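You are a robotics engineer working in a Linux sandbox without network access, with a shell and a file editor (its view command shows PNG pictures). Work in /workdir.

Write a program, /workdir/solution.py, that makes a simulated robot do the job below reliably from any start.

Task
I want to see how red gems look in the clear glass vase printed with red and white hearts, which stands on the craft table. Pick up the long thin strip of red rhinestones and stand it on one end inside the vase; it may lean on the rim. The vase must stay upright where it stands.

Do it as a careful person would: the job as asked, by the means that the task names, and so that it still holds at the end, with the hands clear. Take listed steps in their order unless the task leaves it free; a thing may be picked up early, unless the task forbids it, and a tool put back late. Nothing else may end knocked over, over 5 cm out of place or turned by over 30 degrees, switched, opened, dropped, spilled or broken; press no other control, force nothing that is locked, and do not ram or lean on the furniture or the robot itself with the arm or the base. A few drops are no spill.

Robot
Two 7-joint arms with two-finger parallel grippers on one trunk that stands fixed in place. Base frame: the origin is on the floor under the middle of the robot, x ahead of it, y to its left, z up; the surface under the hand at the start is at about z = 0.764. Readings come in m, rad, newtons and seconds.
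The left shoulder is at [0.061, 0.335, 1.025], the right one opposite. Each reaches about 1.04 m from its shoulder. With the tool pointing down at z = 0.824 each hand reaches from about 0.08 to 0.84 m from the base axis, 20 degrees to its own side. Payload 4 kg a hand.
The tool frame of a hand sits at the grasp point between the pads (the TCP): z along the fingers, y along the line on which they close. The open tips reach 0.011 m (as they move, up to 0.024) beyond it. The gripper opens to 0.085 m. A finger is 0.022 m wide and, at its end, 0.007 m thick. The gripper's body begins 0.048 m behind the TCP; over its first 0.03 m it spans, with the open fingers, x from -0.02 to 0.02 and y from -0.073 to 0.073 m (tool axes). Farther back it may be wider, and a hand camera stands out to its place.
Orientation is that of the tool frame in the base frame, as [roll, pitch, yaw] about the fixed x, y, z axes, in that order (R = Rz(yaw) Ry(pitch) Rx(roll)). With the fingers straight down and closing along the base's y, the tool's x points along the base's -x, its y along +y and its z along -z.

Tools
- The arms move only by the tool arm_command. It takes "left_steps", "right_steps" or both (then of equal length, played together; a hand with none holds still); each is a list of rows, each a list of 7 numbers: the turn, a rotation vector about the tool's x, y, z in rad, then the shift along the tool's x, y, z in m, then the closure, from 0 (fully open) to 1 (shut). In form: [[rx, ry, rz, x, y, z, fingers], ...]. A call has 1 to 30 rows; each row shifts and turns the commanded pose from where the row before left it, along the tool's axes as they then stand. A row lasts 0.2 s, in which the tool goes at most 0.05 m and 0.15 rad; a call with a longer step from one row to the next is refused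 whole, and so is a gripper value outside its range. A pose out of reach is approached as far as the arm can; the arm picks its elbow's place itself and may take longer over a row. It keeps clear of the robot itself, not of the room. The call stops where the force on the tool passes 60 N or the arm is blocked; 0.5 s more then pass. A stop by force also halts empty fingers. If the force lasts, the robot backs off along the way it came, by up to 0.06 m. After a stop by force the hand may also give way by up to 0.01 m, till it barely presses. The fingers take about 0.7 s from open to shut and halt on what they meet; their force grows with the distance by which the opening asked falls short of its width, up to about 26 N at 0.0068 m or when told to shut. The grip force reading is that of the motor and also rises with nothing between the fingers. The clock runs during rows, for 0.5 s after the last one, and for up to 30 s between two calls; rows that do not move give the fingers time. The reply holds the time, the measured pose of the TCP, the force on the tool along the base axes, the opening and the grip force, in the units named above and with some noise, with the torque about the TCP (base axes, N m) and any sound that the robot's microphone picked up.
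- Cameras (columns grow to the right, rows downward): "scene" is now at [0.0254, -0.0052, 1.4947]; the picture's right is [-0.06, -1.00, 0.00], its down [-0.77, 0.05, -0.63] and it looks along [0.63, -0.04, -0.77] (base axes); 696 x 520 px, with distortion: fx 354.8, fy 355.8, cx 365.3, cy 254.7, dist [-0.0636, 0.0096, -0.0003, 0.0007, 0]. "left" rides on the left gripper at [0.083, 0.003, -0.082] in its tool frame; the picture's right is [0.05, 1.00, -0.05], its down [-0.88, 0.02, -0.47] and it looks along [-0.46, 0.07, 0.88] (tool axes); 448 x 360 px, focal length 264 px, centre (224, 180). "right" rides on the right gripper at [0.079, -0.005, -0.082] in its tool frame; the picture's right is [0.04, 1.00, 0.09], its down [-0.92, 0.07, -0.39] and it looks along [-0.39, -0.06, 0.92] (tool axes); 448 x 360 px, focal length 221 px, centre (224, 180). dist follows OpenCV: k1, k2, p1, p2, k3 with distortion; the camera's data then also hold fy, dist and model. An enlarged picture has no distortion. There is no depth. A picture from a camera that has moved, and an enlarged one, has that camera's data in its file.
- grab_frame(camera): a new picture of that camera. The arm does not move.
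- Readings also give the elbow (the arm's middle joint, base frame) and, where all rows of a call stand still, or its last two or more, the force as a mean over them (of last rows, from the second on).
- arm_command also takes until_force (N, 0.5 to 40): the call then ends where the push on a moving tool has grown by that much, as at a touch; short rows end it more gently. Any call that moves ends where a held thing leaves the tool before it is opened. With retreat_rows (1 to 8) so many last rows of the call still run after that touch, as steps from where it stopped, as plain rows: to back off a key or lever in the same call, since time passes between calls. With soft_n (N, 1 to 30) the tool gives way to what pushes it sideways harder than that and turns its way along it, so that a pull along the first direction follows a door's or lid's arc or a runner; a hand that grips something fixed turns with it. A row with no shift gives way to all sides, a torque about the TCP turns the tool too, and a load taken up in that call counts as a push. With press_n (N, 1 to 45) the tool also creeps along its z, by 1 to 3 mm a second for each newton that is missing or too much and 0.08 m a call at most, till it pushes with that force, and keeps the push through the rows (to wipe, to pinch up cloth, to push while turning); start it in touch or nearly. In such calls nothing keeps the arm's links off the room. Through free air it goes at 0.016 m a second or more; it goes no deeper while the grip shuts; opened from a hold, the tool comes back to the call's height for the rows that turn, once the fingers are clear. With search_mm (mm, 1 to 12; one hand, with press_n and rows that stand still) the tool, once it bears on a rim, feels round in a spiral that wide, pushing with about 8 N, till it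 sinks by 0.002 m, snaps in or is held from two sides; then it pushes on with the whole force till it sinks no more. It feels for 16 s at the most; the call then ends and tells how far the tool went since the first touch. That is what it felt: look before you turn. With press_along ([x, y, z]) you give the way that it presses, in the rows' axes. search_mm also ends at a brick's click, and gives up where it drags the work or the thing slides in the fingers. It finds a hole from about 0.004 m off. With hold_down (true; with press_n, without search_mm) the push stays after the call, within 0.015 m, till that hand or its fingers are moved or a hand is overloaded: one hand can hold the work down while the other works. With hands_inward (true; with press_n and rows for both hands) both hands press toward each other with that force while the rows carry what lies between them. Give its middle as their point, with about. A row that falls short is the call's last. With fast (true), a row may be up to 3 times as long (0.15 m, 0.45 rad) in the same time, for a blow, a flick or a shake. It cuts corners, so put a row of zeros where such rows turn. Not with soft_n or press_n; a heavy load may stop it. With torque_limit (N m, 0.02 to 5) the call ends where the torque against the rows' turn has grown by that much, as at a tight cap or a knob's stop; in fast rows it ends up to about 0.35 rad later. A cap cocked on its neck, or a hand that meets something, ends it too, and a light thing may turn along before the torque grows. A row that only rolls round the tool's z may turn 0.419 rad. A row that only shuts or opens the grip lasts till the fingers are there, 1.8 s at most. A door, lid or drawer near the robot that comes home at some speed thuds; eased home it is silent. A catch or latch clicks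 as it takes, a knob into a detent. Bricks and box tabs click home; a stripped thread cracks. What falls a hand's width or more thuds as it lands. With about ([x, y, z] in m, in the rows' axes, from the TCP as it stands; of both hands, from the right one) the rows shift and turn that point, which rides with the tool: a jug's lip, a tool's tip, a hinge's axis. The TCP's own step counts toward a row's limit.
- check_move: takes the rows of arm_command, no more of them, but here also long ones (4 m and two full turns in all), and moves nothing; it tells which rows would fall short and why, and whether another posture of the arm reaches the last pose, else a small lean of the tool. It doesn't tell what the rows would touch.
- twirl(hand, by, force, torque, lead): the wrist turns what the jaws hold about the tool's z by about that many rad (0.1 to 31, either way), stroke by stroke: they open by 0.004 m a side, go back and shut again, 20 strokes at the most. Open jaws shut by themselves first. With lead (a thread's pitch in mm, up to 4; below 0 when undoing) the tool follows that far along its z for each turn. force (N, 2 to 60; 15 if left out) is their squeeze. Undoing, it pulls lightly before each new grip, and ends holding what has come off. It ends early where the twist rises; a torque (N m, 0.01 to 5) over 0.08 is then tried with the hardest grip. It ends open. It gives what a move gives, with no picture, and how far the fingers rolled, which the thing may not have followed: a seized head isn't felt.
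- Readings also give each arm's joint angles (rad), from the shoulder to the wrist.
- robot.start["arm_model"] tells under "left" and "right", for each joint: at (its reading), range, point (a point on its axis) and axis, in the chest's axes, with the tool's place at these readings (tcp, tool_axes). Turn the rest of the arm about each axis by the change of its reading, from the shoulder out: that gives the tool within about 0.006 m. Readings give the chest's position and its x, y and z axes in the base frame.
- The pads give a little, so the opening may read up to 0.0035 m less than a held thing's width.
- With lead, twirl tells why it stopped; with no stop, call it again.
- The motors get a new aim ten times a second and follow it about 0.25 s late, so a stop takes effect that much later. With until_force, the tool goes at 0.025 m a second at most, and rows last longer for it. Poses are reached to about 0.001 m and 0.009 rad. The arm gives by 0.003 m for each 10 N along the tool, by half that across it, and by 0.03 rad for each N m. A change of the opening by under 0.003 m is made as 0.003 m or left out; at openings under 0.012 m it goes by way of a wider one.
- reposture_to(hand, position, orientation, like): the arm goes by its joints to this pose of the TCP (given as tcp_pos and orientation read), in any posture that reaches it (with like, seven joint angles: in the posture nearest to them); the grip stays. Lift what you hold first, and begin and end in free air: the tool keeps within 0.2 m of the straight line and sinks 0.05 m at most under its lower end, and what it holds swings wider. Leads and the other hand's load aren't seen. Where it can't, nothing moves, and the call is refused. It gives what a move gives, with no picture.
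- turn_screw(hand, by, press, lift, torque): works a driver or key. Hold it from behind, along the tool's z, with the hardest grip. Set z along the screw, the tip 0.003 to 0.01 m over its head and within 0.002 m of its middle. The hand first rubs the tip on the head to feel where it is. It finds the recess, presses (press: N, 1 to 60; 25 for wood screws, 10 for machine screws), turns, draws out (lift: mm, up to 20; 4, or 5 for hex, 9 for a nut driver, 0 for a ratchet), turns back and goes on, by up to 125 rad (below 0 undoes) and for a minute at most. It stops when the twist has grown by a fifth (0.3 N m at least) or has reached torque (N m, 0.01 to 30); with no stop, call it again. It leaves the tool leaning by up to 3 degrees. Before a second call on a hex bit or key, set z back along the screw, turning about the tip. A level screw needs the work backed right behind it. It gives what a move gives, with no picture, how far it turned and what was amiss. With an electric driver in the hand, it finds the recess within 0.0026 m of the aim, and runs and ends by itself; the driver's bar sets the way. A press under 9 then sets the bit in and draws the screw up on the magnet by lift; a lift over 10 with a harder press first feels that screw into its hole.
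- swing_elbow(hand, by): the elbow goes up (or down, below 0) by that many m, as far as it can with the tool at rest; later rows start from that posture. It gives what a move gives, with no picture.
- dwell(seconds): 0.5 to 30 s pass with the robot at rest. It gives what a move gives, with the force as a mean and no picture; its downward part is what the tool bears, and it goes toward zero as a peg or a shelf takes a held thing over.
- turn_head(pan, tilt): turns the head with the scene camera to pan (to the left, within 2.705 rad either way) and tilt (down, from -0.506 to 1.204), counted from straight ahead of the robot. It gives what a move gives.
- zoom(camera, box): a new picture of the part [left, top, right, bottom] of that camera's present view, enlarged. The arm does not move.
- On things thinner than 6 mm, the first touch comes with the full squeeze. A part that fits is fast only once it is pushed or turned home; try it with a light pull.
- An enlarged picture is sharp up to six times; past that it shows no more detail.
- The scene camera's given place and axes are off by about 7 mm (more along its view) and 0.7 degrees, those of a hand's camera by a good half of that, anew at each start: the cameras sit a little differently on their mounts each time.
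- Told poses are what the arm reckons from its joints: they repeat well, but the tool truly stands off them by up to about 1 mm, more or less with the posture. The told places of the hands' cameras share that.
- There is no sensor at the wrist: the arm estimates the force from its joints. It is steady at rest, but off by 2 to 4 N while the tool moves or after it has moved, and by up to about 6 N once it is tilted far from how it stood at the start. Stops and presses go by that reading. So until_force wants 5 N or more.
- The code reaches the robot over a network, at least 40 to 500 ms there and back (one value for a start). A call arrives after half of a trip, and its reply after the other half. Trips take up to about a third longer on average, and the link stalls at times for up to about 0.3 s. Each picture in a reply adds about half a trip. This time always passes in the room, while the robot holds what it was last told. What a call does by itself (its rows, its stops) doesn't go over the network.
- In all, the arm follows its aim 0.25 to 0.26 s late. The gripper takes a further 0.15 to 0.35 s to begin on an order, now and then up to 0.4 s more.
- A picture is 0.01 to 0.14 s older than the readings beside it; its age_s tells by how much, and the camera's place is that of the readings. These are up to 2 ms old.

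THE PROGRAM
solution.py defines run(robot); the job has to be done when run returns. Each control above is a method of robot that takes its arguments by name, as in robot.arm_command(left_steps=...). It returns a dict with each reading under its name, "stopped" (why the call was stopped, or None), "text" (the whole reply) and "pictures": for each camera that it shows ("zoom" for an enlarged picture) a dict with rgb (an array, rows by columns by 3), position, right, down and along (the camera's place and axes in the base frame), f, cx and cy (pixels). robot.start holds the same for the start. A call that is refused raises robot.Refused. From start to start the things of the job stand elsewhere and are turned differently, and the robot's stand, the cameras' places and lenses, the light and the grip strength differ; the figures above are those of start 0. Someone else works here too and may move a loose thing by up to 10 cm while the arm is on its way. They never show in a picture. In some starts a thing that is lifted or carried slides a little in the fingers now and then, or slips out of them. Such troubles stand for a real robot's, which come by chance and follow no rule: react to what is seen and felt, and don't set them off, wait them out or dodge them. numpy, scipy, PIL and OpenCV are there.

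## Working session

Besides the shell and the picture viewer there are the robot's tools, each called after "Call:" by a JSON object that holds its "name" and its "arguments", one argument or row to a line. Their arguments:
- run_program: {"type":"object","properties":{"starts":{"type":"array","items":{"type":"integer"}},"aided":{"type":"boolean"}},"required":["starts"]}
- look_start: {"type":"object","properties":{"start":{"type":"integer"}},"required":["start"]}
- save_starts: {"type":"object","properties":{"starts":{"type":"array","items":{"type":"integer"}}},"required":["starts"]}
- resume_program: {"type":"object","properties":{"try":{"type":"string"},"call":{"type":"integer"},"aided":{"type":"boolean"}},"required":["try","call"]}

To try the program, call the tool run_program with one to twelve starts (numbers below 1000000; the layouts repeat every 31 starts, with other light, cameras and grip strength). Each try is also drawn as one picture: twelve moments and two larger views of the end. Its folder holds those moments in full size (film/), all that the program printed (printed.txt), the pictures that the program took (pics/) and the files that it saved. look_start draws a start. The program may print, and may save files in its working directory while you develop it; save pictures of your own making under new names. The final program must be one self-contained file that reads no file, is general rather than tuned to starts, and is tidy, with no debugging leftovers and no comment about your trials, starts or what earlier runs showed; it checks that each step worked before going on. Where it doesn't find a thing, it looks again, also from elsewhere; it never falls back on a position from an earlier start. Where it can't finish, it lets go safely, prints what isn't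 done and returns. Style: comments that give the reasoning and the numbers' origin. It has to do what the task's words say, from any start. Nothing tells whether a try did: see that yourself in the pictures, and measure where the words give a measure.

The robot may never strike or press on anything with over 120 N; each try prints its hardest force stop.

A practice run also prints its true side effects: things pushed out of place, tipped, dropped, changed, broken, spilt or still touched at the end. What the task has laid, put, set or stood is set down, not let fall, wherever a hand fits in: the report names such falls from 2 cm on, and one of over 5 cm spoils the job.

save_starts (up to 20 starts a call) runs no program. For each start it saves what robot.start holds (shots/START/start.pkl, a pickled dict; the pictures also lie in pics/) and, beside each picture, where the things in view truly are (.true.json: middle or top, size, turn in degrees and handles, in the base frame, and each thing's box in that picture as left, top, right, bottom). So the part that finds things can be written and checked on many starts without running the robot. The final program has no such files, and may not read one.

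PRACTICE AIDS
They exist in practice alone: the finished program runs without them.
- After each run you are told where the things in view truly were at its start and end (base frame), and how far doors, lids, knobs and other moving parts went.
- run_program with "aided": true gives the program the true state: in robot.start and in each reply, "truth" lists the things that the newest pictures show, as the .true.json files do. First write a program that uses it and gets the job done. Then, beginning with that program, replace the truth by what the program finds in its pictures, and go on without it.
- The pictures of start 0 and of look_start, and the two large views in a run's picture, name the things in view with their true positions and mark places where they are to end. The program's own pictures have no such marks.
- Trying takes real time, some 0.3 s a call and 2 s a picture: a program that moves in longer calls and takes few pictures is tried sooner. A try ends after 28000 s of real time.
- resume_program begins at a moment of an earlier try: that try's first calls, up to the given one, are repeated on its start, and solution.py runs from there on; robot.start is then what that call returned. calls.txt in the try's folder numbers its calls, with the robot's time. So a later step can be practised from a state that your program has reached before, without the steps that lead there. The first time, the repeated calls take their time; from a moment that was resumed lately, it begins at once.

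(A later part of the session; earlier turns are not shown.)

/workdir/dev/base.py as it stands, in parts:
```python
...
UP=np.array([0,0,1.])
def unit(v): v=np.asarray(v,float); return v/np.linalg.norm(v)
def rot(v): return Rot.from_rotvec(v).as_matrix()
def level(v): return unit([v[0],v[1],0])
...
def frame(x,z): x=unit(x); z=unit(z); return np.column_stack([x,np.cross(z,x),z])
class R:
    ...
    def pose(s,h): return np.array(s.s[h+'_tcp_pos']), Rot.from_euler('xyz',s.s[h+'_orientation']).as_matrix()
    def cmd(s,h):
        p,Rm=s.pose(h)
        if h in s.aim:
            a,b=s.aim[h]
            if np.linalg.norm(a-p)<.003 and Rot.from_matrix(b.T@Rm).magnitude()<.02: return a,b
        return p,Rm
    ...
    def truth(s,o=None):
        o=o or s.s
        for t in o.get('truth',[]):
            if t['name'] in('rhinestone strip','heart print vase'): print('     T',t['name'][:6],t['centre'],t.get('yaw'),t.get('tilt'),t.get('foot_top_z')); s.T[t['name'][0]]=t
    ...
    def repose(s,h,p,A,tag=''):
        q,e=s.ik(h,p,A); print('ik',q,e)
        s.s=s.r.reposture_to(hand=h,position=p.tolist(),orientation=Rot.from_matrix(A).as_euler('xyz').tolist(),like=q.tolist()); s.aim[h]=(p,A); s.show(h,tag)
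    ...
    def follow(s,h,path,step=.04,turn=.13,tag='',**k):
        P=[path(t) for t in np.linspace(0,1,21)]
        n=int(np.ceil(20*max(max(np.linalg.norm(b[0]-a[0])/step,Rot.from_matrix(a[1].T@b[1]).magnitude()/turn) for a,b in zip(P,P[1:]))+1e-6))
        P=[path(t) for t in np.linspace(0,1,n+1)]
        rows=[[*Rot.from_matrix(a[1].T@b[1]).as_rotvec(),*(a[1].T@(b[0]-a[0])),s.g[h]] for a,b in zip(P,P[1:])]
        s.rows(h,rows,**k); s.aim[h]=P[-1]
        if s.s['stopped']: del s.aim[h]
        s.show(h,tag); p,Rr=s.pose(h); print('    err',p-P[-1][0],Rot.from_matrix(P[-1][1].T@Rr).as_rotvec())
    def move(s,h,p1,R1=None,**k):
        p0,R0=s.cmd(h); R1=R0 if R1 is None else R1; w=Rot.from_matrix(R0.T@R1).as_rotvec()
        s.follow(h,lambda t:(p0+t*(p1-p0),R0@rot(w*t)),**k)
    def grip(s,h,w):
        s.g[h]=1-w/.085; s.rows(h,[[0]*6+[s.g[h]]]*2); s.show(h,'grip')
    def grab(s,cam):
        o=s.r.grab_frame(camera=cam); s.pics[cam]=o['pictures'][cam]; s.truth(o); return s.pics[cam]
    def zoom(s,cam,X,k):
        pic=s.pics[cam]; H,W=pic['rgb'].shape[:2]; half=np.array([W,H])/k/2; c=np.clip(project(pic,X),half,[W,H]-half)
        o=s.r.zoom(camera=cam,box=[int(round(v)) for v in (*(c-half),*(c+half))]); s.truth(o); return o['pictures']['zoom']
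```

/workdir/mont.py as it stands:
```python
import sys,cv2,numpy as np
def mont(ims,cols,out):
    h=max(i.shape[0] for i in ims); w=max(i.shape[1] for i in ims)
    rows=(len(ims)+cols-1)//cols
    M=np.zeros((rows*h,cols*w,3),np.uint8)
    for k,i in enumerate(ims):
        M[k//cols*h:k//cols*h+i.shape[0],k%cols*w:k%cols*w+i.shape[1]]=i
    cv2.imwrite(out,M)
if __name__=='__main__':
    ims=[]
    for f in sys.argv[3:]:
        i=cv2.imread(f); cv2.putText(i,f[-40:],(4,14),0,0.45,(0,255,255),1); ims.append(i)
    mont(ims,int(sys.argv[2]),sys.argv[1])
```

```bash
cd /workdir; tail -n 10 runs/008_*/log.txt
```

```text
==> runs/008_start1/log.txt <==
== ask 0.0074 deep 0 z 0.0244 0.0247 0.4 [3.141, 0.0] 0.1 | t1 0.0079 0.0 0 [-100.5   83.4]; t7 0.0079 0.0 0 [-100.    82.7]; t28 0.0079 0.1 0 [-100.3   82.2]; t58 0.0079 0.1 0 [-100.3   82.3]; 
== ask 0.0076 deep 0 z 0.0243 0.0247 0.7 [3.14, -0.002] 0.0 | t2 0.0084 0.1 0 [-99.7  82.9]; t7 0.0084 0.0 0 [-100.1   82.4]; t28 0.0084 0.1 0 [-100.    82.9]; t59 0.0084 0.1 0 [-100.    82.9]; 
== ask 0.0072 deep 0 z 0.0242 0.0245 0.9 [-3.14, 0.0] 7.2 | t1 0.0079 7.3 0 [-100.7   23.2]; t7 0.0079 7.3 0 [-100.7   23.4]; t28 0.0079 6.4 0 [-100.5   22.7]; t58 0.0079 7.2 0 [-100.6   22.7]; 
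== ask 0.0074 deep 0.002 z 0.0241 0.0244 4.8 [3.14, 0.002] 6.4 | t2 0.0079 6.8 0 [-99.5  23.5]; t7 0.0079 6.6 0 [-99.5  22.9]; t28 0.0079 6.9 0 [-99.5  23.3]; t58 0.0079 6.8 0 [-99.5  23.3]; 
== ask 0.0076 deep 0.002 z 0.0244 0.0246 3.7 [-3.142, 0.003] 1.6 | t2 0.0079 1.9 0 [-98.9  22.9]; t7 0.0079 2.0 0 [-98.2  23.4]; t28 0.0079 1.4 0 [-98.2  23.6]; t58 0.0079 2.0 0 [-98.2  23.6]; 
== ask 0.0074 deep 0 z 0.0244 0.0247 0.7 [-3.142, 0.002] 0.8 | t1 0.0079 1.1 0 [-99.5  23.2]; t7 0.0079 1.4 0 [-100.    23.9]; t28 0.0079 0.4 0 [-100.1   23.2]; t58 0.0079 0.6 0 [-100.1   23.2]; 

==> runs/008_start13/log.txt <==
== ask 0.0074 deep 0 z 0.0230 0.0234 2.3 [-3.139, 0.0] 3.0 | t2 0.0079 3.4 0 [-100.6   22.3]; t7 0.0079 3.3 0 [-101.    23.5]; t28 0.0079 3.0 0 [-101.2   22. ]; t59 0.0079 2.8 0 [-101.2   22. ]; 
== ask 0.0076 deep 0 z 0.0232 0.0235 2.0 [-3.142, 0.0] 0.9 | t2 0.0079 1.1 0 [-99.8  23.4]; t8 0.0079 0.1 0 [-99.9  22.3]; t28 0.0079 0.9 0 [-99.9  22.7]; t59 0.0079 1.3 0 [-99.9  22.7]; 
== ask 0.0072 deep 0 z 0.0232 0.0235 1.5 [3.142, 0.0] 0.3 | t2 0.0079 0.0 0 [-99.7  82.5]; t7 0.0079 0.1 0 [-100.5   80. ]; t28 0.0079 0.0 0 [-100.3   80.9]; t59 0.0079 0.0 0 [-100.3   80.9]; 
== ask 0.0074 deep 0.002 z 0.0230 0.0233 6.6 [3.141, 0.002] 17.5 | t2 0.0079 17.1 0 [-99.5  23. ]; t8 0.0079 16.1 2 [-99.3  26.5]; t29 0.0079 16.4 2 [-99.4  26.1]; t60 0.0072 0.0 180 [-99.4  82.1]; 
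== ask 0.0076 deep 0.002 z 0.0231 0.0233 4.3 [3.142, 0.002] 4.0 | t2 0.0079 3.9 180 [-100.2   23. ]; t8 0.0079 3.9 180 [-100.1   22.3]; t28 0.0079 3.9 180 [-99.1  22.8]; t60 0.0079 4.0 180 [-99.1  22.8]; 
== ask 0.0074 deep 0 z 0.0228 0.0232 2.1 [-3.142, 0.0] 0.6 | t2 0.0079 0.7 180 [-99.9  22.2]; t8 0.0079 0.7 180 [-100.2   22. ]; t28 0.0079 1.3 180 [-99.1  22.4]; t59 0.0079 0.8 180 [-99.1  22.4]; 

==> runs/008_start4/log.txt <==
== ask 0.0074 deep 0 z 0.0235 0.0239 1.2 [3.141, 0.0] 5.6 | t2 0.0082 5.3 0 [-100.3   22.3]; t7 0.0082 5.1 0 [-99.4  23.3]; t28 0.0082 4.8 0 [-100.9   22.4]; t59 0.0082 5.6 0 [-101.    22.4]; 
== ask 0.0076 deep 0 z 0.0237 0.0240 1.6 [3.141, -0.002] 2.9 | t2 0.0082 2.8 0 [-101.6   22.6]; t8 0.0082 3.4 0 [-101.3   22.6]; t28 0.0082 3.1 0 [-100.9   23.3]; t60 0.0082 2.8 0 [-100.9   23.3]; 
== ask 0.0072 deep 0 z 0.0237 0.0240 2.4 [3.142, 0.0] 1.7 | t2 0.0082 1.8 0 [-100.5   22.9]; t8 0.0082 1.8 0 [-100.3   23. ]; t28 0.0082 1.6 0 [-100.5   23.2]; t60 0.0082 1.6 0 [-100.5   23.2]; 
== ask 0.0074 deep 0.002 z 0.0237 0.0238 5.1 [3.142, 0.002] 8.4 | t2 0.0068 1.1 1 [-95.4  83. ]; 
== ask 0.0076 deep 0.002 z 0.0237 0.0240 5.2 [-3.14, 0.002] 2.8 | t2 0.0082 2.6 0 [-98.5  22.9]; t8 0.0082 2.9 0 [-98.6  22.6]; t29 0.0082 3.2 0 [-99.   22.4]; t60 0.0082 2.4 0 [-99.   22.4]; 
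== ask 0.0074 deep 0 z 0.0235 0.0238 2.3 [-3.141, 0.0] 1.6 | t2 0.0082 1.8 0 [-99.4  23.8]; t8 0.0082 1.6 0 [-98.7  23.3]; t28 0.0082 1.5 0 [-99.3  22.6]; t59 0.0082 2.1 0 [-99.3  22.6]; 

==> runs/008_start7/log.txt <==
== ask 0.0074 deep 0 z 0.0243 0.0247 1.8 [3.142, 0.002] 6.9 | t1 0.0081 6.5 0 [-99.8  23.3]; t7 0.0081 6.1 0 [-100.    23.6]; t27 0.0081 5.9 0 [-100.1   24. ]; t58 0.0081 5.9 0 [-100.1   24. ]; 
== ask 0.0076 deep 0 z 0.0244 0.0247 1.8 [-3.142, 0.0] 3.0 | t1 0.0081 3.4 0 [-101.1   23.1]; t7 0.0081 3.0 0 [-101.1   22.9]; t28 0.0081 3.2 0 [-100.1   23.2]; t58 0.0081 3.8 0 [-100.1   23.2]; 
== ask 0.0072 deep 0 z 0.0244 0.0247 2.5 [3.14, -0.002] 1.6 | t1 0.0081 1.2 0 [-100.5   22.9]; t7 0.0081 1.5 0 [-100.5   23.2]; t28 0.0081 2.0 0 [-100.2   23.1]; t58 0.0081 1.7 0 [-100.1   23.1]; 
== ask 0.0074 deep 0.002 z 0.0242 0.0247 4.9 [3.14, 0.002] 13.3 | t2 0.0081 13.2 0 [-100.1   23.9]; t7 0.0081 13.3 0 [-99.5  23.2]; t28 0.0081 13.3 0 [-99.4  23.1]; t58 0.0081 12.7 0 [-99.4  23.1]; 
== ask 0.0076 deep 0.002 z 0.0244 0.0245 5.5 [3.141, 0.002] 7.1 | t2 0.0081 7.2 0 [-100.2   22.9]; t7 0.0081 7.4 0 [-99.2  23.7]; t28 0.0081 6.6 0 [-99.5  23. ]; t59 0.0081 7.2 0 [-99.5  23. ]; 
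== ask 0.0074 deep 0 z 0.0242 0.0245 2.1 [3.14, 0.004] 3.6 | t1 0.0081 3.4 0 [-100.3   23.9]; t7 0.0081 3.9 0 [-101.4   23.9]; t28 0.0081 4.0 0 [-101.2   23.9]; t58 0.0081 4.2 0 [-101.2   23.9]; 
```

```bash
cd /workdir; cat > dev/aided.py <<'E'
import json,builtins
LOG=open('log.txt','w'); DATA=[]
def print(*a,**k): builtins.print(*a,file=LOG,flush=True,**k)
def run(robot):
    try: main(robot)
    finally:
        import pickle; pickle.dump(DATA,open('data.pkl','wb'))
def main(robot):
    r=R(robot); r.truth(); T=r.T
    def keep(tag,pic):
        DATA.append(dict(tag=tag,pic=pic,T=json.loads(json.dumps(T)),right=r.pose('right'),z0=z0))
        p,A=r.pose('right'); print('PIC',tag,'in hand',np.round(1000*A.T@(np.array(T['r']['centre'])-p),1),T['r']['tilt'],'vase',T['h']['centre'],'w',r.s['right_grip_width'],r.s['right_grasp_force'])
    def strip():
        st=T['r']; c=np.array(st['centre']); a=np.radians(st['yaw']); d=np.array([np.cos(a),np.sin(a),0]); d*=np.sign(d[0]); return c,d
    z0=T['r']['foot_top_z'][0]
    vase=lambda: np.array([*T['h']['centre'][:2],z0])
    P=robot.start['pictures']
    for k in P: keep('start_'+k,P[k])
    keep('vase_scene',r.zoom('scene',[.88,-.03,z0+.05],1200/P['scene']['f']))
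    p,Rl=r.pose('left'); off=Rl.T@(P['left']['position']-p); al=Rl.T@P['left']['along']
    v=vase(); cam=v+np.array([-.20,.30,.40]); look=unit(v+UP*.14-cam)
    R1=Rot.align_vectors([look,unit(np.cross(look,UP))],[al,[0,1,0]],weights=[100,1])[0].as_matrix()
    r.repose('left',cam-R1@off,R1,'observer')
    keep('vase_left',r.grab('left')); keep('vase_leftzoom',r.zoom('left',v+UP*.14,420/P['left']['f'])); v0=v
    c,d=strip(); g=c-d*.1; Rg=frame(-d,-UP); sh=np.array([.06,-.335,0])
    hv=sh+level(g-sh)*.45; hv[2]=z0+.33
    r.repose('right',hv,Rg,'high'); keep('high',r.grab('right'))
    r.move('right',g+UP*.14,Rg,tag='hover'); keep('hover',r.grab('right'))
    r.g['right']=1-.03/.085
    for i in range(5):
        c,d=strip(); g1=c-d*.1; Rg=frame(-d,-UP)
        if i and np.linalg.norm(g1-g)<.003: break
        g=g1; r.move('right',g+UP*.05,Rg,tag='low'); keep('low',r.grab('right'))
    r.move('right',g+UP*.005,Rg,step=.002,until_force=6,tag='touch'); keep('touch',r.grab('right'))
    ask=.0075
    for i in range(8):
        r.grip('right',ask); f=r.s['right_grasp_force']; print('GRIP',ask,f,r.s['right_grip_width'])
        if 1.5<f<7.5: break
        ask+=.0001 if f>5 else -.0001
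        r.grip('right',.013)
    keep('gripped',r.grab('right'))
    p,A=r.cmd('right')
    r.move('right',p+UP*.1,step=.02,tag='lift'); keep('lifted',r.grab('right'))
    h=level(vase()-sh)
    p,A=r.cmd('right'); q7=r.s['right_joint angles'][6]
    phi=Rot.from_matrix(A.T@frame(h,-UP)).as_rotvec()[2]; phi=min((phi+k*2*np.pi for k in(-1,0,1)),key=lambda a:abs(q7-a))
    mid=np.array([-.1,0,0]); c0=p+A@mid; c1=np.array([.5,-.1,p[2]])
    r.move('right',p+c1-c0,step=.025,tag='back') if c0[0]>.5 else None
    p,A=r.cmd('right'); c0=p+A@mid
    r.follow('right',lambda t:(c0+t*(c1-c0)-A@rot([0,0,phi*t])@mid,A@rot([0,0,phi*t])),tag='yaw',step=.025); keep('yawed',r.grab('right'))
    if r.s['stopped']: keep('lost_scene',r.grab('scene')); return
    Rv=frame(UP,h); tip=np.array([-.23,0,.023])
    r.move('right',vase()-h*.15+UP*.175-Rv@tip,Rv,step=.025,turn=.1,tag='erect')
    keep('erect',r.grab('right'))
    for i in range(4):
        if i and np.linalg.norm(v-vase())<.003: break
        v=vase(); r.move('right',v+UP*.175-Rv@tip,Rv,step=.025,tag='over')
        keep('over_leftzoom',r.zoom('left',v0+UP*.14,420/P['left']['f']))
    side=np.cross(UP,h); Rl=rot(-h*.24)@Rv
    r.move('right',v+UP*.08-Rv@tip,Rv,step=.015,tag='in')
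    r.move('right',v-side*.012+UP*.025-Rl@tip,Rl,step=.012,tag='lean')
    p,A=r.cmd('right')
    r.move('right',p-UP*.013,step=.003,until_force=6,tag='floor'); keep('floor_leftzoom',r.zoom('left',v0+UP*.14,420/P['left']['f']))
    p,A=r.pose('right')
    r.grip('right',.085)
    r.move('right',p-h*.12+UP*.04,step=.02,tag='away')
    keep('end_leftzoom',r.zoom('left',v0+UP*.14,420/P['left']['f'])); keep('end_right',r.grab('right'))
E
cat dev/base.py dev/aided.py > solution.py
```

```text
(no output)
```

Call:
{"name": "run_program", "arguments": {
  "starts": [1,2,3,4,5,6,8,9,11,12,14,15],
  "aided": true
}}

```text
start 1: the program ran to its end; ended at 56 s after 37 calls; force stops 0; side effects: none; picture: runs/009_start1/film.png
truly, at the start (base frame, m): rhinestone strip middle [0.66, -0.097, 0.77], turned 179.0 degrees; heart print vase middle [0.844, -0.055, 0.842], turned -84.0 degrees; white paper strip middle [0.698, 0.124, 0.769], its own corners [[0.64, 0.264, 0.769], [0.631, -0.011, 0.769], [0.756, -0.015, 0.769], [0.765, 0.26, 0.769]], 100% lying open
truly, at the end (base frame, m): rhinestone strip middle [0.834, -0.032, 0.898], turned 112.0 degrees; heart print vase middle [0.844, -0.055, 0.842], turned -84.0 degrees; string art plaque middle [0.74, -0.334, 0.929], turned 175.0 degrees; white paper strip middle [0.698, 0.124, 0.769], its own corners [[0.64, 0.264, 0.769], [0.631, -0.011, 0.769], [0.756, -0.015, 0.769], [0.765, 0.26, 0.769]], 100% lying open; butterfly box flap middle [0.763, -0.29, 0.825], turned to -0.0 degrees (shut 0.0, open 95.0); teaspoon middle [0.726, 0.323, 0.776], turned 1.0 degrees; gem bowl middle [0.874, 0.255, 0.808], turned -71.0 degrees; paint brush middle [0.87, -0.225, 0.773], turned -9.0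 degrees; butterfly box lid middle [0.766, -0.364, 0.855], turned to -0.0 degrees (shut 0.0, open 115.0); butterfly box middle [0.766, -0.363, 0.811], turned -178.0 degrees; white paper sheet middle [0.765, 0.472, 0.769], its own corners [[0.616, 0.567, 0.769], [0.636, 0.352, 0.769], [0.913, 0.377, 0.769], [0.894, 0.592, 0.769]], 100% lying open; round bead case middle [0.932, -0.403, 0.91], turned -84.0 degrees; LED tea light middle [1.011, 0.224, 0.787], turned -99.0 degrees
truly, parts that move: easel strut turns from 0 (shut) to 45 (open) degrees: 45.2 at the start, 45.2 to 45.2 on the way, 45.2 at the end; butterfly box flap turns from 0 (shut) to 95 (open) degrees: -0 at the start, -0 to -0 on the way, -0 at the end; butterfly box lid turns from 0 (shut) to 115 (open) degrees: -0 at the start, -0 to -0 on the way, -0 at the end; rose print box flap turns from 0 (shut) to 95 (open) degrees: 0 at the start, 0 to 0 on the way, 0 at the end; bead case lid turns from 0 (shut) to 130 (open) degrees: -0 at the start, -0 to -0 on the way, -0 at the end

start 2: the program ran to its end; ended at 45 s after 31 calls; force stops 0; side effects: none; picture: runs/009_start2/film.png
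truly, at the start (base frame, m): rhinestone strip middle [0.785, -0.186, 0.758], turned -3.0 degrees; heart print vase middle [0.911, 0.073, 0.829], turned -83.0 degrees; string art plaque middle [0.698, -0.379, 0.914], turned 164.0 degrees; white paper strip middle [0.671, 0.062, 0.757], its own corners [[0.614, 0.202, 0.757], [0.603, -0.073, 0.757], [0.728, -0.078, 0.757], [0.739, 0.197, 0.757]], 100% lying open
truly, at the end (base frame, m): rhinestone strip middle [0.901, 0.097, 0.885], turned -67.0 degrees; heart print vase middle [0.911, 0.073, 0.829], turned -83.0 degrees; white paper strip middle [0.671, 0.062, 0.757], its own corners [[0.614, 0.202, 0.757], [0.603, -0.073, 0.757], [0.728, -0.078, 0.757], [0.739, 0.197, 0.757]], 100% lying open; gem bowl middle [0.864, 0.21, 0.796], turned -131.0 degrees; teaspoon middle [0.707, 0.25, 0.764], turned 18.0 degrees; white paper sheet middle [0.741, 0.409, 0.757], its own corners [[0.593, 0.505, 0.757], [0.611, 0.29, 0.757], [0.889, 0.313, 0.757], [0.871, 0.529, 0.757]], 100% lying open; paint dish middle [0.968, 0.306, 0.77], turned -92.0 degrees; LED tea light middle [1.017, 0.148, 0.774], turned -64.0 degrees; LED tea light middle [1.014, 0.218, 0.774], turned -109.0 degrees; sponge middle [0.67, 0.582, 0.773]; large wooden heart middle [0.981, 0.434, 0.759], turned -69.0 degrees; rinse cup middle [1.06, 0.348, 0.799], turned -35.0 degrees; flat back gem middle [0.856, 0.581, 0.763], turned 140.0 degrees; paint brush middle [0.749, -0.283, 0.761], turned -6.0 degrees; gem tray middle [0.88, 0.589, 0.763], turned -88.0 degrees; flat back gem middle [0.862, 0.604, 0.763], turned 103.0 degrees
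truly, parts that move: butterfly box flap turns from 0 (shut) to 95 (open) degrees: -0 at the start, -0 to -0 on the way, -0 at the end; butterfly box lid turns from 0 (shut) to 115 (open) degrees: -0 at the start, -0 to -0 on the way, -0 at the end; bead case lid turns from 0 (shut) to 130 (open) degrees: -0 at the start, -0 to -0 on the way, -0 at the end; rose print box flap turns from 0 (shut) to 95 (open) degrees: 0 at the start, 0 to 0 on the way, 0 at the end

start 3: the program ran to its end; ended at 61 s after 31 calls; force stops 0; side effects: none; picture: runs/009_start3/film.png
truly, at the start (base frame, m): rhinestone strip middle [0.673, -0.228, 0.756], turned -1.0 degrees; heart print vase middle [0.86, -0.096, 0.827], turned -102.0 degrees; white paper strip middle [0.733, -0.03, 0.755], its own corners [[0.696, 0.117, 0.755], [0.648, -0.154, 0.755], [0.771, -0.176, 0.755], [0.819, 0.095, 0.755]], 100% lying open
truly, at the end (base frame, m): rhinestone strip middle [0.854, -0.071, 0.883], turned -76.0 degrees; heart print vase middle [0.86, -0.096, 0.827], turned -102.0 degrees; white paper strip middle [0.733, -0.03, 0.755], its own corners [[0.696, 0.117, 0.755], [0.648, -0.154, 0.755], [0.771, -0.176, 0.755], [0.819, 0.095, 0.755]], 100% lying open; teaspoon middle [0.788, 0.156, 0.762], turned -18.0 degrees; gem bowl middle [0.932, 0.085, 0.794], turned -96.0 degrees; white paper sheet middle [0.849, 0.305, 0.755], its own corners [[0.716, 0.42, 0.755], [0.704, 0.205, 0.755], [0.983, 0.19, 0.755], [0.994, 0.406, 0.755]], 100% lying open; string art plaque middle [0.726, -0.468, 0.91], turned 154.0 degrees; paint brush middle [0.829, -0.371, 0.759], turned -3.0 degrees; butterfly box flap middle [0.765, -0.434, 0.81], turned to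 -0.0 degrees (shut 0.0, open 95.0); easel strut middle [0.71, -0.501, 0.887], turned to 45.2 degrees (shut 0.0, open 45.0); LED tea light middle [1.039, 0.01, 0.772], turned -66.0 degrees
truly, parts that move: butterfly box flap turns from 0 (shut) to 95 (open) degrees: -0 at the start, -0 to -0 on the way, -0 at the end; butterfly box lid turns from 0 (shut) to 115 (open) degrees: -0 at the start, -0 to -0 on the way, -0 at the end; easel strut turns from 0 (shut) to 45 (open) degrees: 45.2 at the start, 45.2 to 45.2 on the way, 45.2 at the end

start 4: the program ran to its end; ended at 61 s after 31 calls; force stops 0; side effects: none; picture: runs/009_start4/film.png
truly, at the start (base frame, m): rhinestone strip middle [0.651, -0.095, 0.762], turned 29.0 degrees; heart print vase middle [0.894, 0.127, 0.833], turned 174.0 degrees; string art plaque middle [0.779, -0.279, 0.918], turned 180.0 degrees
truly, at the end (base frame, m): rhinestone strip middle [0.88, 0.148, 0.889], turned -59.0 degrees; heart print vase middle [0.894, 0.127, 0.833], turned 174.0 degrees; white paper strip middle [0.682, 0.159, 0.761], its own corners [[0.613, 0.293, 0.761], [0.626, 0.018, 0.761], [0.751, 0.024, 0.761], [0.738, 0.299, 0.761]], 100% lying open; teaspoon middle [0.692, 0.333, 0.768], turned 13.0 degrees; gem bowl middle [0.844, 0.31, 0.8], turned -34.0 degrees; white paper sheet middle [0.72, 0.511, 0.761], its own corners [[0.565, 0.593, 0.761], [0.601, 0.381, 0.761], [0.876, 0.428, 0.761], [0.839, 0.641, 0.761]], 100% lying open; paint dish middle [0.921, 0.465, 0.774], turned -102.0 degrees; paint brush middle [0.8, -0.144, 0.765], turned -20.0 degrees; LED tea light middle [0.975, 0.282, 0.778], turned -64.0 degrees; string art plaque middle [0.779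, -0.279, 0.918], turned 180.0 degrees; butterfly box flap middle [0.798, -0.232, 0.816], turned to -0.0 degrees (shut 0.0, open 95.0); rinse cup middle [1.048, 0.438, 0.803], turned -46.0 degrees; sponge middle [0.635, 0.677, 0.777]; LED tea light middle [1.033, 0.333, 0.778], turned -126.0 degrees; large wooden heart middle [0.97, 0.567, 0.764], turned -25.0 degrees; flat back gem middle [0.82, 0.691, 0.768], turned 145.0 degrees
truly, parts that move: easel strut turns from 0 (shut) to 45 (open) degrees: 45.2 at the start, 45.2 to 45.2 on the way, 45.2 at the end; butterfly box flap turns from 0 (shut) to 95 (open) degrees: -0 at the start, -0 to -0 on the way, -0 at the end; butterfly box lid turns from 0 (shut) to 115 (open) degrees: -0 at the start, -0 to -0 on the way, -0 at the end

start 5: the program ran to its end; ended at 49 s after 33 calls; force stops 0; side effects: none; picture: runs/009_start5/film.png
truly, at the start (base frame, m): rhinestone strip middle [0.619, -0.143, 0.754], turned 12.0 degrees; heart print vase middle [0.96, -0.072, 0.826], turned -37.0 degrees; string art plaque middle [0.663, -0.403, 0.907], turned 172.0 degrees; easel strut middle [0.658, -0.439, 0.884], turned to 45.2 degrees (shut 0.0, open 45.0); butterfly box flap middle [0.689, -0.359, 0.809], turned to -0.0 degrees (shut 0.0, open 95.0); butterfly box lid middle [0.688, -0.433, 0.839], turned to -0.0 degrees (shut 0.0, open 115.0)
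truly, at the end (base frame, m): rhinestone strip middle [0.951, -0.048, 0.882], turned -71.0 degrees; heart print vase middle [0.96, -0.072, 0.826], turned -37.0 degrees; gem bowl middle [0.859, 0.168, 0.792], turned -144.0 degrees; teaspoon middle [0.721, 0.239, 0.76], turned -4.0 degrees; white paper strip middle [0.668, 0.04, 0.753], its own corners [[0.616, 0.182, 0.753], [0.595, -0.092, 0.753], [0.719, -0.102, 0.753], [0.741, 0.172, 0.753]], 100% lying open; jar lid middle [1.043, 0.13, 0.82], turned -85.0 degrees; paint dish middle [0.941, 0.282, 0.767], turned -122.0 degrees; LED tea light middle [0.973, 0.096, 0.771], turned -64.0 degrees; paint brush middle [0.731, -0.287, 0.757], turned -33.0 degrees; pearl bead jar middle [1.043, 0.13, 0.788], turned -85.0 degrees; nozzle cap middle [1.047, -0.302, 0.863], turned -98.0 degrees; LED tea light middle [1.031, 0.205, 0.771], turned -49.0 degrees; white paper sheet middle [0.751, 0.384, 0.753], its own corners [[0.606, 0.486, 0.753], [0.616, 0.27, 0.753], [0.895, 0.283, 0.753], [0.885, 0.498, 0.753]], 100% lying open; butterfly box flap middle [0.689, -0.359, 0.809], turned to -0.0 degrees (shut 0.0, open 95.0); string art plaque middle [0.663, -0.403, 0.907], turned 172.0 degrees; round bead case middle [0.857, -0.448, 0.895], turned -97.0 degrees
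truly, parts that move: easel strut turns from 0 (shut) to 45 (open) degrees: 45.2 at the start, 45.2 to 45.2 on the way, 45.2 at the end; butterfly box flap turns from 0 (shut) to 95 (open) degrees: -0 at the start, -0 to -0 on the way, -0 at the end; butterfly box lid turns from 0 (shut) to 115 (open) degrees: -0 at the start, -0 to -0 on the way, -0 at the end; bead case lid turns from 0 (shut) to 130 (open) degrees: -0 at the start, -0 to -0 on the way, -0 at the end; rose print box flap turns from 0 (shut) to 95 (open) degrees: 0 at the start, 0 to 0 on the way, 0 at the end

start 6: the program ran to its end; ended at 51 s after 31 calls; force stops 0; side effects: none; picture: runs/009_start6/film.png
truly, at the start (base frame, m): rhinestone strip middle [0.637, -0.165, 0.759], turned -2.0 degrees; heart print vase middle [0.978, -0.098, 0.831], turned -158.0 degrees
truly, at the end (base frame, m): rhinestone strip middle [0.973, -0.074, 0.887], turned -77.0 degrees; heart print vase middle [0.979, -0.099, 0.831], turned -158.0 degrees; gem bowl middle [0.877, 0.183, 0.797], turned -142.0 degrees; teaspoon middle [0.766, 0.261, 0.765], turned 2.0 degrees; white paper strip middle [0.702, 0.056, 0.758], its own corners [[0.649, 0.197, 0.758], [0.63, -0.077, 0.758], [0.755, -0.086, 0.758], [0.773, 0.189, 0.758]], 100% lying open; paint brush middle [0.823, -0.296, 0.762], turned -13.0 degrees; LED tea light middle [0.96, 0.098, 0.775], turned -44.0 degrees; string art plaque middle [0.744, -0.402, 0.914], turned 169.0 degrees; butterfly box flap middle [0.772, -0.359, 0.814], turned to -0.0 degrees (shut 0.0, open 95.0); nozzle cap middle [1.08, -0.299, 0.867], turned -91.0 degrees; easel strut middle [0.737, -0.439, 0.891], turned to 45.2 degrees (shut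 0.0, open 45.0); butterfly box lid middle [0.767, -0.433, 0.844], turned to -0.0 degrees (shut 0.0, open 115.0); round bead case middle [0.924, -0.457, 0.897], turned -90.0 degrees; glue bottle middle [1.08, -0.299, 0.809], turned -91.0 degrees; LED tea light middle [1.069, 0.199, 0.775], turned -64.0 degrees; paint dish middle [0.991, 0.334, 0.771], turned -144.0 degrees
truly, parts that move: butterfly box flap turns from 0 (shut) to 95 (open) degrees: -0 at the start, -0 to -0 on the way, -0 at the end; easel strut turns from 0 (shut) to 45 (open) degrees: 45.2 at the start, 45.2 to 45.2 on the way, 45.2 at the end; butterfly box lid turns from 0 (shut) to 115 (open) degrees: -0 at the start, -0 to -0 on the way, -0 at the end; bead case lid turns from 0 (shut) to 130 (open) degrees: -0 at the start, -0 to -0 on the way, -0 at the end; rose print box flap turns from 0 (shut) to 95 (open) degrees: 0 at the start, 0 to 0 on the way, 0 at the end

start 8: the program ran to its end; ended at 64 s after 31 calls; force stops 0; side effects: none; picture: runs/009_start8/film.png
truly, at the start (base frame, m): rhinestone strip middle [0.586, -0.18, 0.753], turned 168.0 degrees; heart print vase middle [0.903, -0.24, 0.825], turned 153.0 degrees; string art plaque middle [0.644, -0.448, 0.907], turned 167.0 degrees; easel strut middle [0.635, -0.484, 0.884], turned to 45.2 degrees (shut 0.0, open 45.0); butterfly box lid middle [0.665, -0.48, 0.838], turned to -0.0 degrees (shut 0.0, open 115.0); butterfly box flap middle [0.673, -0.406, 0.808], turned to -0.0 degrees (shut 0.0, open 95.0); butterfly box middle [0.666, -0.479, 0.794], turned 174.0 degrees; paint brush middle [0.682, -0.341, 0.756], turned 6.0 degrees; bead case lid middle [0.809, -0.557, 0.914],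 turned to -0.0 degrees (shut 0.0, open 130.0); round bead case middle [0.812, -0.533, 0.894], turned -96.0 degrees
truly, at the end (base frame, m): rhinestone strip middle [0.899, -0.215, 0.881], turned 99.0 degrees; heart print vase middle [0.903, -0.24, 0.825], turned 153.0 degrees; string art plaque middle [0.644, -0.448, 0.907], turned 167.0 degrees; butterfly box flap middle [0.673, -0.406, 0.808], turned to -0.0 degrees (shut 0.0, open 95.0); paint brush middle [0.682, -0.341, 0.756], turned 6.0 degrees; gem bowl middle [0.85, 0.106, 0.791], turned -147.0 degrees; white paper strip middle [0.646, 0.001, 0.752], its own corners [[0.609, 0.147, 0.752], [0.561, -0.124, 0.752], [0.684, -0.146, 0.752], [0.732, 0.125, 0.752]], 100% lying open; butterfly box lid middle [0.665, -0.48, 0.838], turned to -0.0 degrees (shut 0.0, open 115.0); nozzle cap middle [1.01, -0.378, 0.862], turned -90.0 degrees; round bead case middle [0.812, -0.533, 0.894], turned -96.0 degrees; teaspoon middle [0.725, 0.182, 0.759], turned 13.0 degrees; bead case lid middle [0.809, -0.557, 0.914], turned to -0.0 degrees (shut 0.0, open 130.0); LED tea light middle [0.962, 0.043, 0.77], turned -49.0 degrees; rose print box flap middle [0.962, -0.448, 0.825], turned to 0.0 degrees (shut 0.0, open 95.0); glue bottle middle [1.01, -0.378, 0.804], turned -90.0 degrees; wild flower box lid middle [0.925, -0.542, 0.931], turned 174.0 degrees
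truly, parts that move: easel strut turns from 0 (shut) to 45 (open) degrees: 45.2 at the start, 45.2 to 45.2 on the way, 45.2 at the end; butterfly box lid turns from 0 (shut) to 115 (open) degrees: -0 at the start, -0 to -0 on the way, -0 at the end; butterfly box flap turns from 0 (shut) to 95 (open) degrees: -0 at the start, -0 to -0 on the way, -0 at the end; bead case lid turns from 0 (shut) to 130 (open) degrees: -0 at the start, -0 to -0 on the way, -0 at the end; rose print box flap turns from 0 (shut) to 95 (open) degrees: 0 at the start, 0 to 0 on the way, 0 at the end; rose print box lid turns from 0 (shut) to 115 (open) degrees: -0 at the start, -0 to -0 on the way, -0 at the end

start 9: the program ran to its end; ended at 62 s after 33 calls; force stops 0; side effects: none; picture: runs/009_start9/film.png
truly, at the start (base frame, m): rhinestone strip middle [0.83, -0.114, 0.759], turned 174.0 degrees; heart print vase middle [0.913, 0.035, 0.831], turned -58.0 degrees; string art plaque middle [0.739, -0.365, 0.911], turned 173.0 degrees
truly, at the end (base frame, m): rhinestone strip middle [0.899, 0.057, 0.887], turned 115.0 degrees; heart print vase middle [0.913, 0.035, 0.831], turned -58.0 degrees; white paper strip middle [0.696, 0.082, 0.758], its own corners [[0.644, 0.224, 0.758], [0.624, -0.051, 0.758], [0.748, -0.06, 0.758], [0.769, 0.214, 0.758]], 100% lying open; teaspoon middle [0.741, 0.278, 0.765], turned 10.0 degrees; gem bowl middle [0.876, 0.213, 0.797], turned -84.0 degrees; white paper sheet middle [0.778, 0.427, 0.758], its own corners [[0.633, 0.528, 0.758], [0.644, 0.312, 0.758], [0.922, 0.325, 0.758], [0.912, 0.541, 0.758]], 100% lying open; paint dish middle [0.97, 0.325, 0.771], turned -117.0 degrees; paint brush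 middle [0.827, -0.241, 0.762], turned -25.0 degrees; LED tea light middle [1.007, 0.141, 0.776], turned -87.0 degrees; butterfly box flap middle [0.764, -0.32, 0.814], turned to -0.0 degrees (shut 0.0, open 95.0); string art plaque middle [0.739, -0.365, 0.911], turned 173.0 degrees; rinse cup middle [1.074, 0.342, 0.801], turned -54.0 degrees; sponge middle [0.714, 0.602, 0.774]; jar lid middle [1.112, 0.165, 0.825], turned -115.0 degrees; LED tea light middle [1.067, 0.233, 0.776], turned -99.0 degrees; large wooden heart middle [1.024, 0.443, 0.761], turned -137.0 degrees
truly, parts that move: butterfly box flap turns from 0 (shut) to 95 (open) degrees: -0 at the start, -0 to -0 on the way, -0 at the end; butterfly box lid turns from 0 (shut) to 115 (open) degrees: -0 at the start, -0 to -0 on the way, -0 at the end; bead case lid turns from 0 (shut) to 130 (open) degrees: -0 at the start, -0 to -0 on the way, -0 at the end; rose print box flap turns from 0 (shut) to 95 (open) degrees: 0 at the start, 0 to 0 on the way, 0 at the end

start 11: the program ran to its end; ended at 52 s after 33 calls; force stops 0; side effects: none; picture: runs/009_start11/film.png
truly, at the start (base frame, m): rhinestone strip middle [0.587, -0.127, 0.753], turned -41.0 degrees; heart print vase middle [0.86, -0.109, 0.824], turned 79.0 degrees; white paper strip middle [0.603, 0.121, 0.752], its own corners [[0.537, 0.257, 0.752], [0.545, -0.018, 0.752], [0.67, -0.015, 0.752], [0.662, 0.26, 0.752]], 100% lying open; string art plaque middle [0.691, -0.319, 0.906], turned 179.0 degrees; easel strut middle [0.69, -0.355, 0.883], turned to 45.2 degrees (shut 0.0, open 45.0)
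truly, at the end (base frame, m): rhinestone strip middle [0.857, -0.083, 0.88], turned -77.0 degrees; heart print vase middle [0.86, -0.109, 0.824], turned 79.0 degrees; string art plaque middle [0.691, -0.319, 0.906], turned 179.0 degrees; butterfly box flap middle [0.712, -0.272, 0.807], turned to -0.0 degrees (shut 0.0, open 95.0); paint brush middle [0.768, -0.195, 0.755], turned -5.0 degrees; butterfly box lid middle [0.719, -0.346, 0.837], turned to -0.0 degrees (shut 0.0, open 115.0); gem bowl middle [0.78, 0.275, 0.791], turned -51.0 degrees; white paper strip middle [0.603, 0.121, 0.752], its own corners [[0.537, 0.257, 0.752], [0.545, -0.018, 0.752], [0.67, -0.015, 0.752], [0.662, 0.26, 0.752]], 100% lying open; round bead case middle [0.873, -0.368, 0.891], turned -84.0 degrees; bead case lid middle [0.875, -0.391, 0.909], turned to -0.0 degrees (shut 0.0, open 130.0); butterfly box middle [0.719, -0.345, 0.793], turned -174.0 degrees; nozzle cap middle [1.025, -0.166, 0.861], turned -56.0 degrees; teaspoon middle [0.648, 0.331, 0.758], turned 8.0 degrees; wild flower box lid middle [0.985, -0.355, 0.927], turned -174.0 degrees; rose print box flap middle [1.003, -0.255, 0.824], turned to 0.0 degrees (shut 0.0, open 95.0); LED tea light middle [0.934, 0.194, 0.769], turned -49.0 degrees
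truly, parts that move: easel strut turns from 0 (shut) to 45 (open) degrees: 45.2 at the start, 45.2 to 45.2 on the way, 45.2 at the end; butterfly box flap turns from 0 (shut) to 95 (open) degrees: -0 at the start, -0 to -0 on the way, -0 at the end; butterfly box lid turns from 0 (shut) to 115 (open) degrees: -0 at the start, -0 to -0 on the way, -0 at the end; bead case lid turns from 0 (shut) to 130 (open) degrees: -0 at the start, -0 to -0 on the way, -0 at the end; rose print box flap turns from 0 (shut) to 95 (open) degrees: 0 at the start, 0 to 0 on the way, 0 at the end

start 12: the program ran to its end; ended at 42 s after 33 calls; force stops 0; side effects: none; picture: runs/009_start12/film.png
truly, at the start (base frame, m): rhinestone strip middle [0.601, -0.093, 0.751], turned 165.0 degrees; heart print vase middle [0.95, 0.11, 0.823], turned -28.0 degrees; white paper strip middle [0.652, 0.134, 0.75], its own corners [[0.589, 0.271, 0.75], [0.59, -0.004, 0.75], [0.715, -0.004, 0.75], [0.714, 0.271, 0.75]], 100% lying open
truly, at the end (base frame, m): rhinestone strip middle [0.938, 0.133, 0.879], turned 116.0 degrees; heart print vase middle [0.95, 0.11, 0.823], turned -28.0 degrees; gem bowl middle [0.83, 0.273, 0.789], turned -56.0 degrees; teaspoon middle [0.687, 0.341, 0.757], turned -1.0 degrees; white paper strip middle [0.652, 0.134, 0.75], its own corners [[0.589, 0.271, 0.75], [0.59, -0.004, 0.75], [0.715, -0.004, 0.75], [0.714, 0.271, 0.75]], 100% lying open; paint dish middle [0.92, 0.427, 0.764], turned -97.0 degrees; LED tea light middle [0.946, 0.229, 0.768], turned -75.0 degrees; white paper sheet middle [0.707, 0.484, 0.75], its own corners [[0.556, 0.574, 0.75], [0.582, 0.359, 0.75], [0.859, 0.394, 0.75], [0.832, 0.608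, 0.75]], 100% lying open; jar lid middle [1.041, 0.268, 0.817], turned -142.0 degrees; LED tea light middle [0.993, 0.339, 0.768], turned -54.0 degrees; pearl bead jar middle [1.041, 0.268, 0.785], turned -142.0 degrees; large wooden heart middle [0.953, 0.532, 0.753], turned -94.0 degrees; paint brush middle [0.767, -0.193, 0.754], turned -20.0 degrees; rinse cup middle [1.083, 0.387, 0.793], turned -81.0 degrees; flat back gem middle [0.834, 0.643, 0.756], turned -43.0 degrees; butterfly box flap middle [0.741, -0.265, 0.806], turned to -0.0 degrees (shut 0.0, open 95.0)
truly, parts that move: easel strut turns from 0 (shut) to 45 (open) degrees: 45.2 at the start, 45.2 to 45.2 on the way, 45.2 at the end; butterfly box flap turns from 0 (shut) to 95 (open) degrees: -0 at the start, -0 to -0 on the way, -0 at the end; butterfly box lid turns from 0 (shut) to 115 (open) degrees: -0 at the start, -0 to -0 on the way, -0 at the end

start 14: the program ran to its end; ended at 61 s after 31 calls; force stops 0; side effects: none; picture: runs/009_start14/film.png
truly, at the start (base frame, m): rhinestone strip middle [0.623, -0.124, 0.76], turned -136.0 degrees; heart print vase middle [0.901, -0.084, 0.831], turned -8.0 degrees; string art plaque middle [0.729, -0.284, 0.912], turned 173.0 degrees; easel strut middle [0.724, -0.32, 0.89], turned to 45.2 degrees (shut 0.0, open 45.0)
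truly, at the end (base frame, m): rhinestone strip middle [0.89, -0.06, 0.887], turned 109.0 degrees; heart print vase middle [0.901, -0.084, 0.831], turned -8.0 degrees; string art plaque middle [0.729, -0.284, 0.912], turned 173.0 degrees; butterfly box flap middle [0.754, -0.24, 0.814], turned to -0.0 degrees (shut 0.0, open 95.0); easel strut middle [0.724, -0.32, 0.89], turned to 45.2 degrees (shut 0.0, open 45.0); paint brush middle [0.786, -0.184, 0.763], turned -4.0 degrees; butterfly box lid middle [0.754, -0.314, 0.844], turned to -0.0 degrees (shut 0.0, open 115.0); gem bowl middle [0.833, 0.274, 0.798], turned -31.0 degrees; white paper strip middle [0.658, 0.128, 0.759], its own corners [[0.593, 0.264, 0.759], [0.598, -0.011, 0.759], [0.723, -0.009, 0.759], [0.718, 0.266, 0.759]], 100% lying open; butterfly box middle [0.754, -0.313, 0.8], turned 180.0 degrees; teaspoon middle [0.704, 0.338, 0.766], turned 7.0 degrees; round bead case middle [0.924, -0.364, 0.899], turned -85.0 degrees; bead case lid middle [0.926, -0.387, 0.918], turned to -0.0 degrees (shut 0.0, open 130.0); wild flower box lid middle [1.036, -0.351, 0.938], turned -175.0 degrees; LED tea light middle [0.999, 0.246, 0.776], turned -131.0 degrees; rose print box flap middle [1.055, -0.252, 0.831], turned to 0.0 degrees (shut 0.0, open 95.0)
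truly, parts that move: easel strut turns from 0 (shut) to 45 (open) degrees: 45.2 at the start, 45.2 to 45.2 on the way, 45.2 at the end; butterfly box lid turns from 0 (shut) to 115 (open) degrees: -0 at the start, -0 to -0 on the way, -0 at the end; butterfly box flap turns from 0 (shut) to 95 (open) degrees: -0 at the start, -0 to -0 on the way, -0 at the end; bead case lid turns from 0 (shut) to 130 (open) degrees: -0 at the start, -0 to -0 on the way, -0 at the end; rose print box flap turns from 0 (shut) to 95 (open) degrees: 0 at the start, 0 to 0 on the way, 0 at the end

start 15: the program ran to its end; ended at 94 s after 46 calls; force stops 0; side effects: none; picture: runs/009_start15/film.png
truly, at the start (base frame, m): rhinestone strip middle [0.632, -0.251, 0.755], turned -152.0 degrees; heart print vase middle [0.976, -0.071, 0.826], turned 84.0 degrees; string art plaque middle [0.68, -0.438, 0.913], turned 170.0 degrees
truly, at the end (base frame, m): rhinestone strip middle [0.632, -0.25, 0.755], turned -152.0 degrees; heart print vase middle [0.976, -0.071, 0.826], turned 84.0 degrees; gem bowl middle [0.891, 0.121, 0.793], turned -124.0 degrees; teaspoon middle [0.779, 0.2, 0.761], turned 4.0 degrees; white paper strip middle [0.699, 0.012, 0.754], its own corners [[0.66, 0.158, 0.754], [0.615, -0.114, 0.754], [0.739, -0.134, 0.754], [0.783, 0.138, 0.754]], 100% lying open; LED tea light middle [1.016, 0.055, 0.771], turned -124.0 degrees; paint dish middle [0.997, 0.219, 0.767], turned -63.0 degrees; white paper sheet middle [0.811, 0.348, 0.754], its own corners [[0.676, 0.462, 0.754], [0.667, 0.246, 0.754], [0.946, 0.235, 0.754], [0.954, 0.45, 0.754]], 100% lying open; paint brush middle [0.779, -0.34, 0.758], turned 3.0 degrees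; nozzle cap middle [1.04, -0.342, 0.863], turned -122.0 degrees; LED tea light middle [1.062, 0.162, 0.771], turned -143.0 degrees; butterfly box flap middle [0.708, -0.395, 0.809], turned to -0.0 degrees (shut 0.0, open 95.0); glue bottle middle [1.04, -0.342, 0.805], turned -122.0 degrees; string art plaque middle [0.68, -0.438, 0.913], turned 170.0 degrees; jar lid middle [1.184, 0.1, 0.82], turned -129.0 degrees
truly, parts that move: easel strut turns from 0 (shut) to 45 (open) degrees: 45.2 at the start, 45.2 to 45.2 on the way, 45.2 at the end; butterfly box flap turns from 0 (shut) to 95 (open) degrees: -0 at the start, -0 to -0 on the way, -0 at the end; butterfly box lid turns from 0 (shut) to 115 (open) degrees: -0 at the start, -0 to -0 on the way, -0 at the end; bead case lid turns from 0 (shut) to 130 (open) degrees: -0 at the start, -0 to -0 on the way, -0 at the end
```

```bash
cd /workdir; for d in runs/009_*; do echo $d $(grep GRIP $d/log.txt | cut -c6- | tr '\n' ';'); grep -E 'PIC (lifted|yawed|erect|over|floor)' $d/log.txt | sed 's/ vase.*\] w/ w/; s/PIC //; s/in hand//; s/_leftzoom//; s/  */ /g' | tr '\n' '|'; echo; grep -E 'stopped|short' $d/log.txt | grep -v '^touch' | cut -c1-110; done
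```

```text
runs/009_start1 0.0075 0.5 0.0084;0.0073999999999999995 8.1 0.0079;0.0075 7.9 0.0079;0.0076 4.9 0.0079;
lifted [-100. -0.4 23.3] 0 w 0.0079 5.0|yawed [-100.8 0.1 23. ] 0 w 0.0079 5.7|erect [-101.2 -0.6 23.3] 90 w 0.0079 5.4|over [-101.4 -0.2 22.6] 90 w 0.0079 5.1|floor [-101.5 -0. 22.3] 90 w 0.0079 5.2|
runs/009_start11 0.0075 0.0 0.008;0.0073999999999999995 5.0 0.008;
lifted [-100.6 -0.1 22.4] 0 w 0.008 5.1|yawed [-99.5 -0.2 23.1] 0 w 0.008 4.6|erect [-100.4 0. 22.8] 90 w 0.008 4.8|over [-99.4 0.8 22.8] 90 w 0.008 4.8|floor [-99.3 -0. 22.5] 90 w 0.008 4.4|
runs/009_start12 0.0075 2.8 0.0079;
lifted [-100.2 0.3 23.4] 0 w 0.0079 3.2|yawed [-101.6 -0.4 24. ] 0 w 0.0079 3.3|erect [-101.7 -1.6 22.9] 90 w 0.0079 3.0|over [-100.7 -0.8 23.2] 90 w 0.0079 3.3|floor [-101.4 -1. 22.3] 90 w 0.0079 3.1|
runs/009_start14 0.0075 3.4 0.0081;
lifted [-99.5 -0.4 23.7] 0 w 0.0081 3.6|yawed [-101.2 0.4 23.9] 0 w 0.0081 2.8|erect [-101.2 1.2 23.2] 90 w 0.0081 3.3|over [-101.9 1. 23.1] 90 w 0.0081 3.6|floor [-102. 1. 21.7] 90 w 0.0081 3.8|
runs/009_start15 0.0075 0.4 0.0084;0.0073999999999999995 19.9 0.008;0.0075 0.1 0.0112;0.0073999999999999995 0.4 0.008;0.007299999999999999 1.2 0.008;0.007199999999999999 0.5 0.008;0.007099999999999999 11.0 0.008;0.007199999999999999 0.6 0.008;
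lifted [-100.9 0. 122.2] 0 w 0.0129 0.1|yawed [-13.7 178.9 122.5] 0 w 0.0129 0.0|erect [-403.8 74.7 -206.2] 0 w 0.0129 0.0|over [-403.8 74.6 -356. ] 0 w 0.0129 0.0|floor [-253. 59.4 -357.4] 0 w 0.0129 0.0|
runs/009_start2 0.0075 4.8 0.0081;
lifted [-98.6 -0.5 23.5] 0 w 0.0081 4.3|yawed [-97.9 0. 22.4] 0 w 0.0081 4.3|erect [-98. 0.2 23.1] 90 w 0.0081 3.9|over [-98.4 0.3 23.2] 90 w 0.0081 4.6|floor [-98.1 1.2 22.8] 90 w 0.0081 4.5|
runs/009_start3 0.0075 1.9 0.008;
lifted [-100.7 0.5 22.5] 0 w 0.008 2.4|yawed [-100.3 0.7 23.1] 0 w 0.008 2.7|erect [-99.5 0.3 23.5] 90 w 0.008 2.1|over [-99.9 0.2 22.3] 90 w 0.008 2.1|floor [-99.2 0.3 22.4] 90 w 0.008 2.7|
runs/009_start4 0.0075 5.7 0.0082;
lifted [-99.5 0.2 23.3] 0 w 0.0082 5.6|yawed [-99.8 0. 22.6] 0 w 0.0082 5.9|erect [-99.4 0.3 22.7] 90 w 0.0082 5.5|over [-99.9 0.4 22.2] 90 w 0.0082 5.9|floor [-99.5 -0.1 22.4] 90 w 0.0082 5.1|
runs/009_start5 0.0075 0.3 0.0084;0.0073999999999999995 4.6 0.008;
lifted [-99.2 1. 22.2] 0 w 0.008 4.5|yawed [-99.1 -0.6 22.9] 0 w 0.008 4.5|erect [-98.4 0.1 22.3] 90 w 0.008 4.7|over [-99.2 -0.1 22.3] 90 w 0.008 4.7|floor [-99. -0.5 22.6] 90 w 0.008 4.8|
runs/009_start6 0.0075 3.2 0.008;
lifted [-99.6 0.5 23.3] 0 w 0.008 2.9|yawed [-99.7 0.9 22.3] 0 w 0.008 3.3|erect [-99.3 0.4 23.2] 90 w 0.008 3.6|over [-99.5 0.4 23.4] 90 w 0.008 3.3|floor [-99.6 0.3 22.7] 90 w 0.008 3.5|
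runs/009_start8 0.0075 5.5 0.0079;
lifted [-98.7 1.5 21.6] 0 w 0.0079 5.5|yawed [-98.8 -0.5 21.8] 0 w 0.0079 4.9|erect [-97.9 -0.2 22.9] 90 w 0.0079 5.2|over [-97.5 -0.3 22.4] 90 w 0.0079 5.3|floor [-96.8 0.1 23.9] 90 w 0.0079 5.3|
runs/009_start9 0.0075 0.5 0.0081;0.0073999999999999995 2.4 0.0081;
lifted [-99.2 -0.2 22.8] 0 w 0.0081 3.1|yawed [-99.6 -0.4 22.5] 0 w 0.0081 3.1|erect [-99.5 0.7 22.6] 90 w 0.0081 2.4|over [-99.6 -0.2 22.1] 90 w 0.0081 3.1|floor [-99.6 0.2 22.3] 90 w 0.0081 3.0|
```

```bash
cd /workdir; cat > dev/data.py <<'E'
import pickle,glob,cv2,sys,numpy as np
sys.path.insert(0,'/workdir')
from mont import mont
def load(tags,pat='runs/009_*'):
    for d in sorted(glob.glob('/workdir/'+pat),key=lambda s:int(s.split('start')[-1])):
        for e in pickle.load(open(d+'/data.pkl','rb')):
            if e['tag'] in tags: e['run']=d.split('start')[-1]; yield e
def bgr(p): return np.ascontiguousarray(p['rgb'][...,::-1])
E
python3 - <<'E'
import sys; sys.path.insert(0,'dev')
from data import *
mont([bgr(e['pic']) for e in load(['over_leftzoom'])],4,'pics/m0.png')
mont([cv2.resize(bgr(e['pic']),(464,345),interpolation=cv2.INTER_AREA) for e in load(['vase_scene'])],4,'pics/m1.png')
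E
```

```text
(no output)
```

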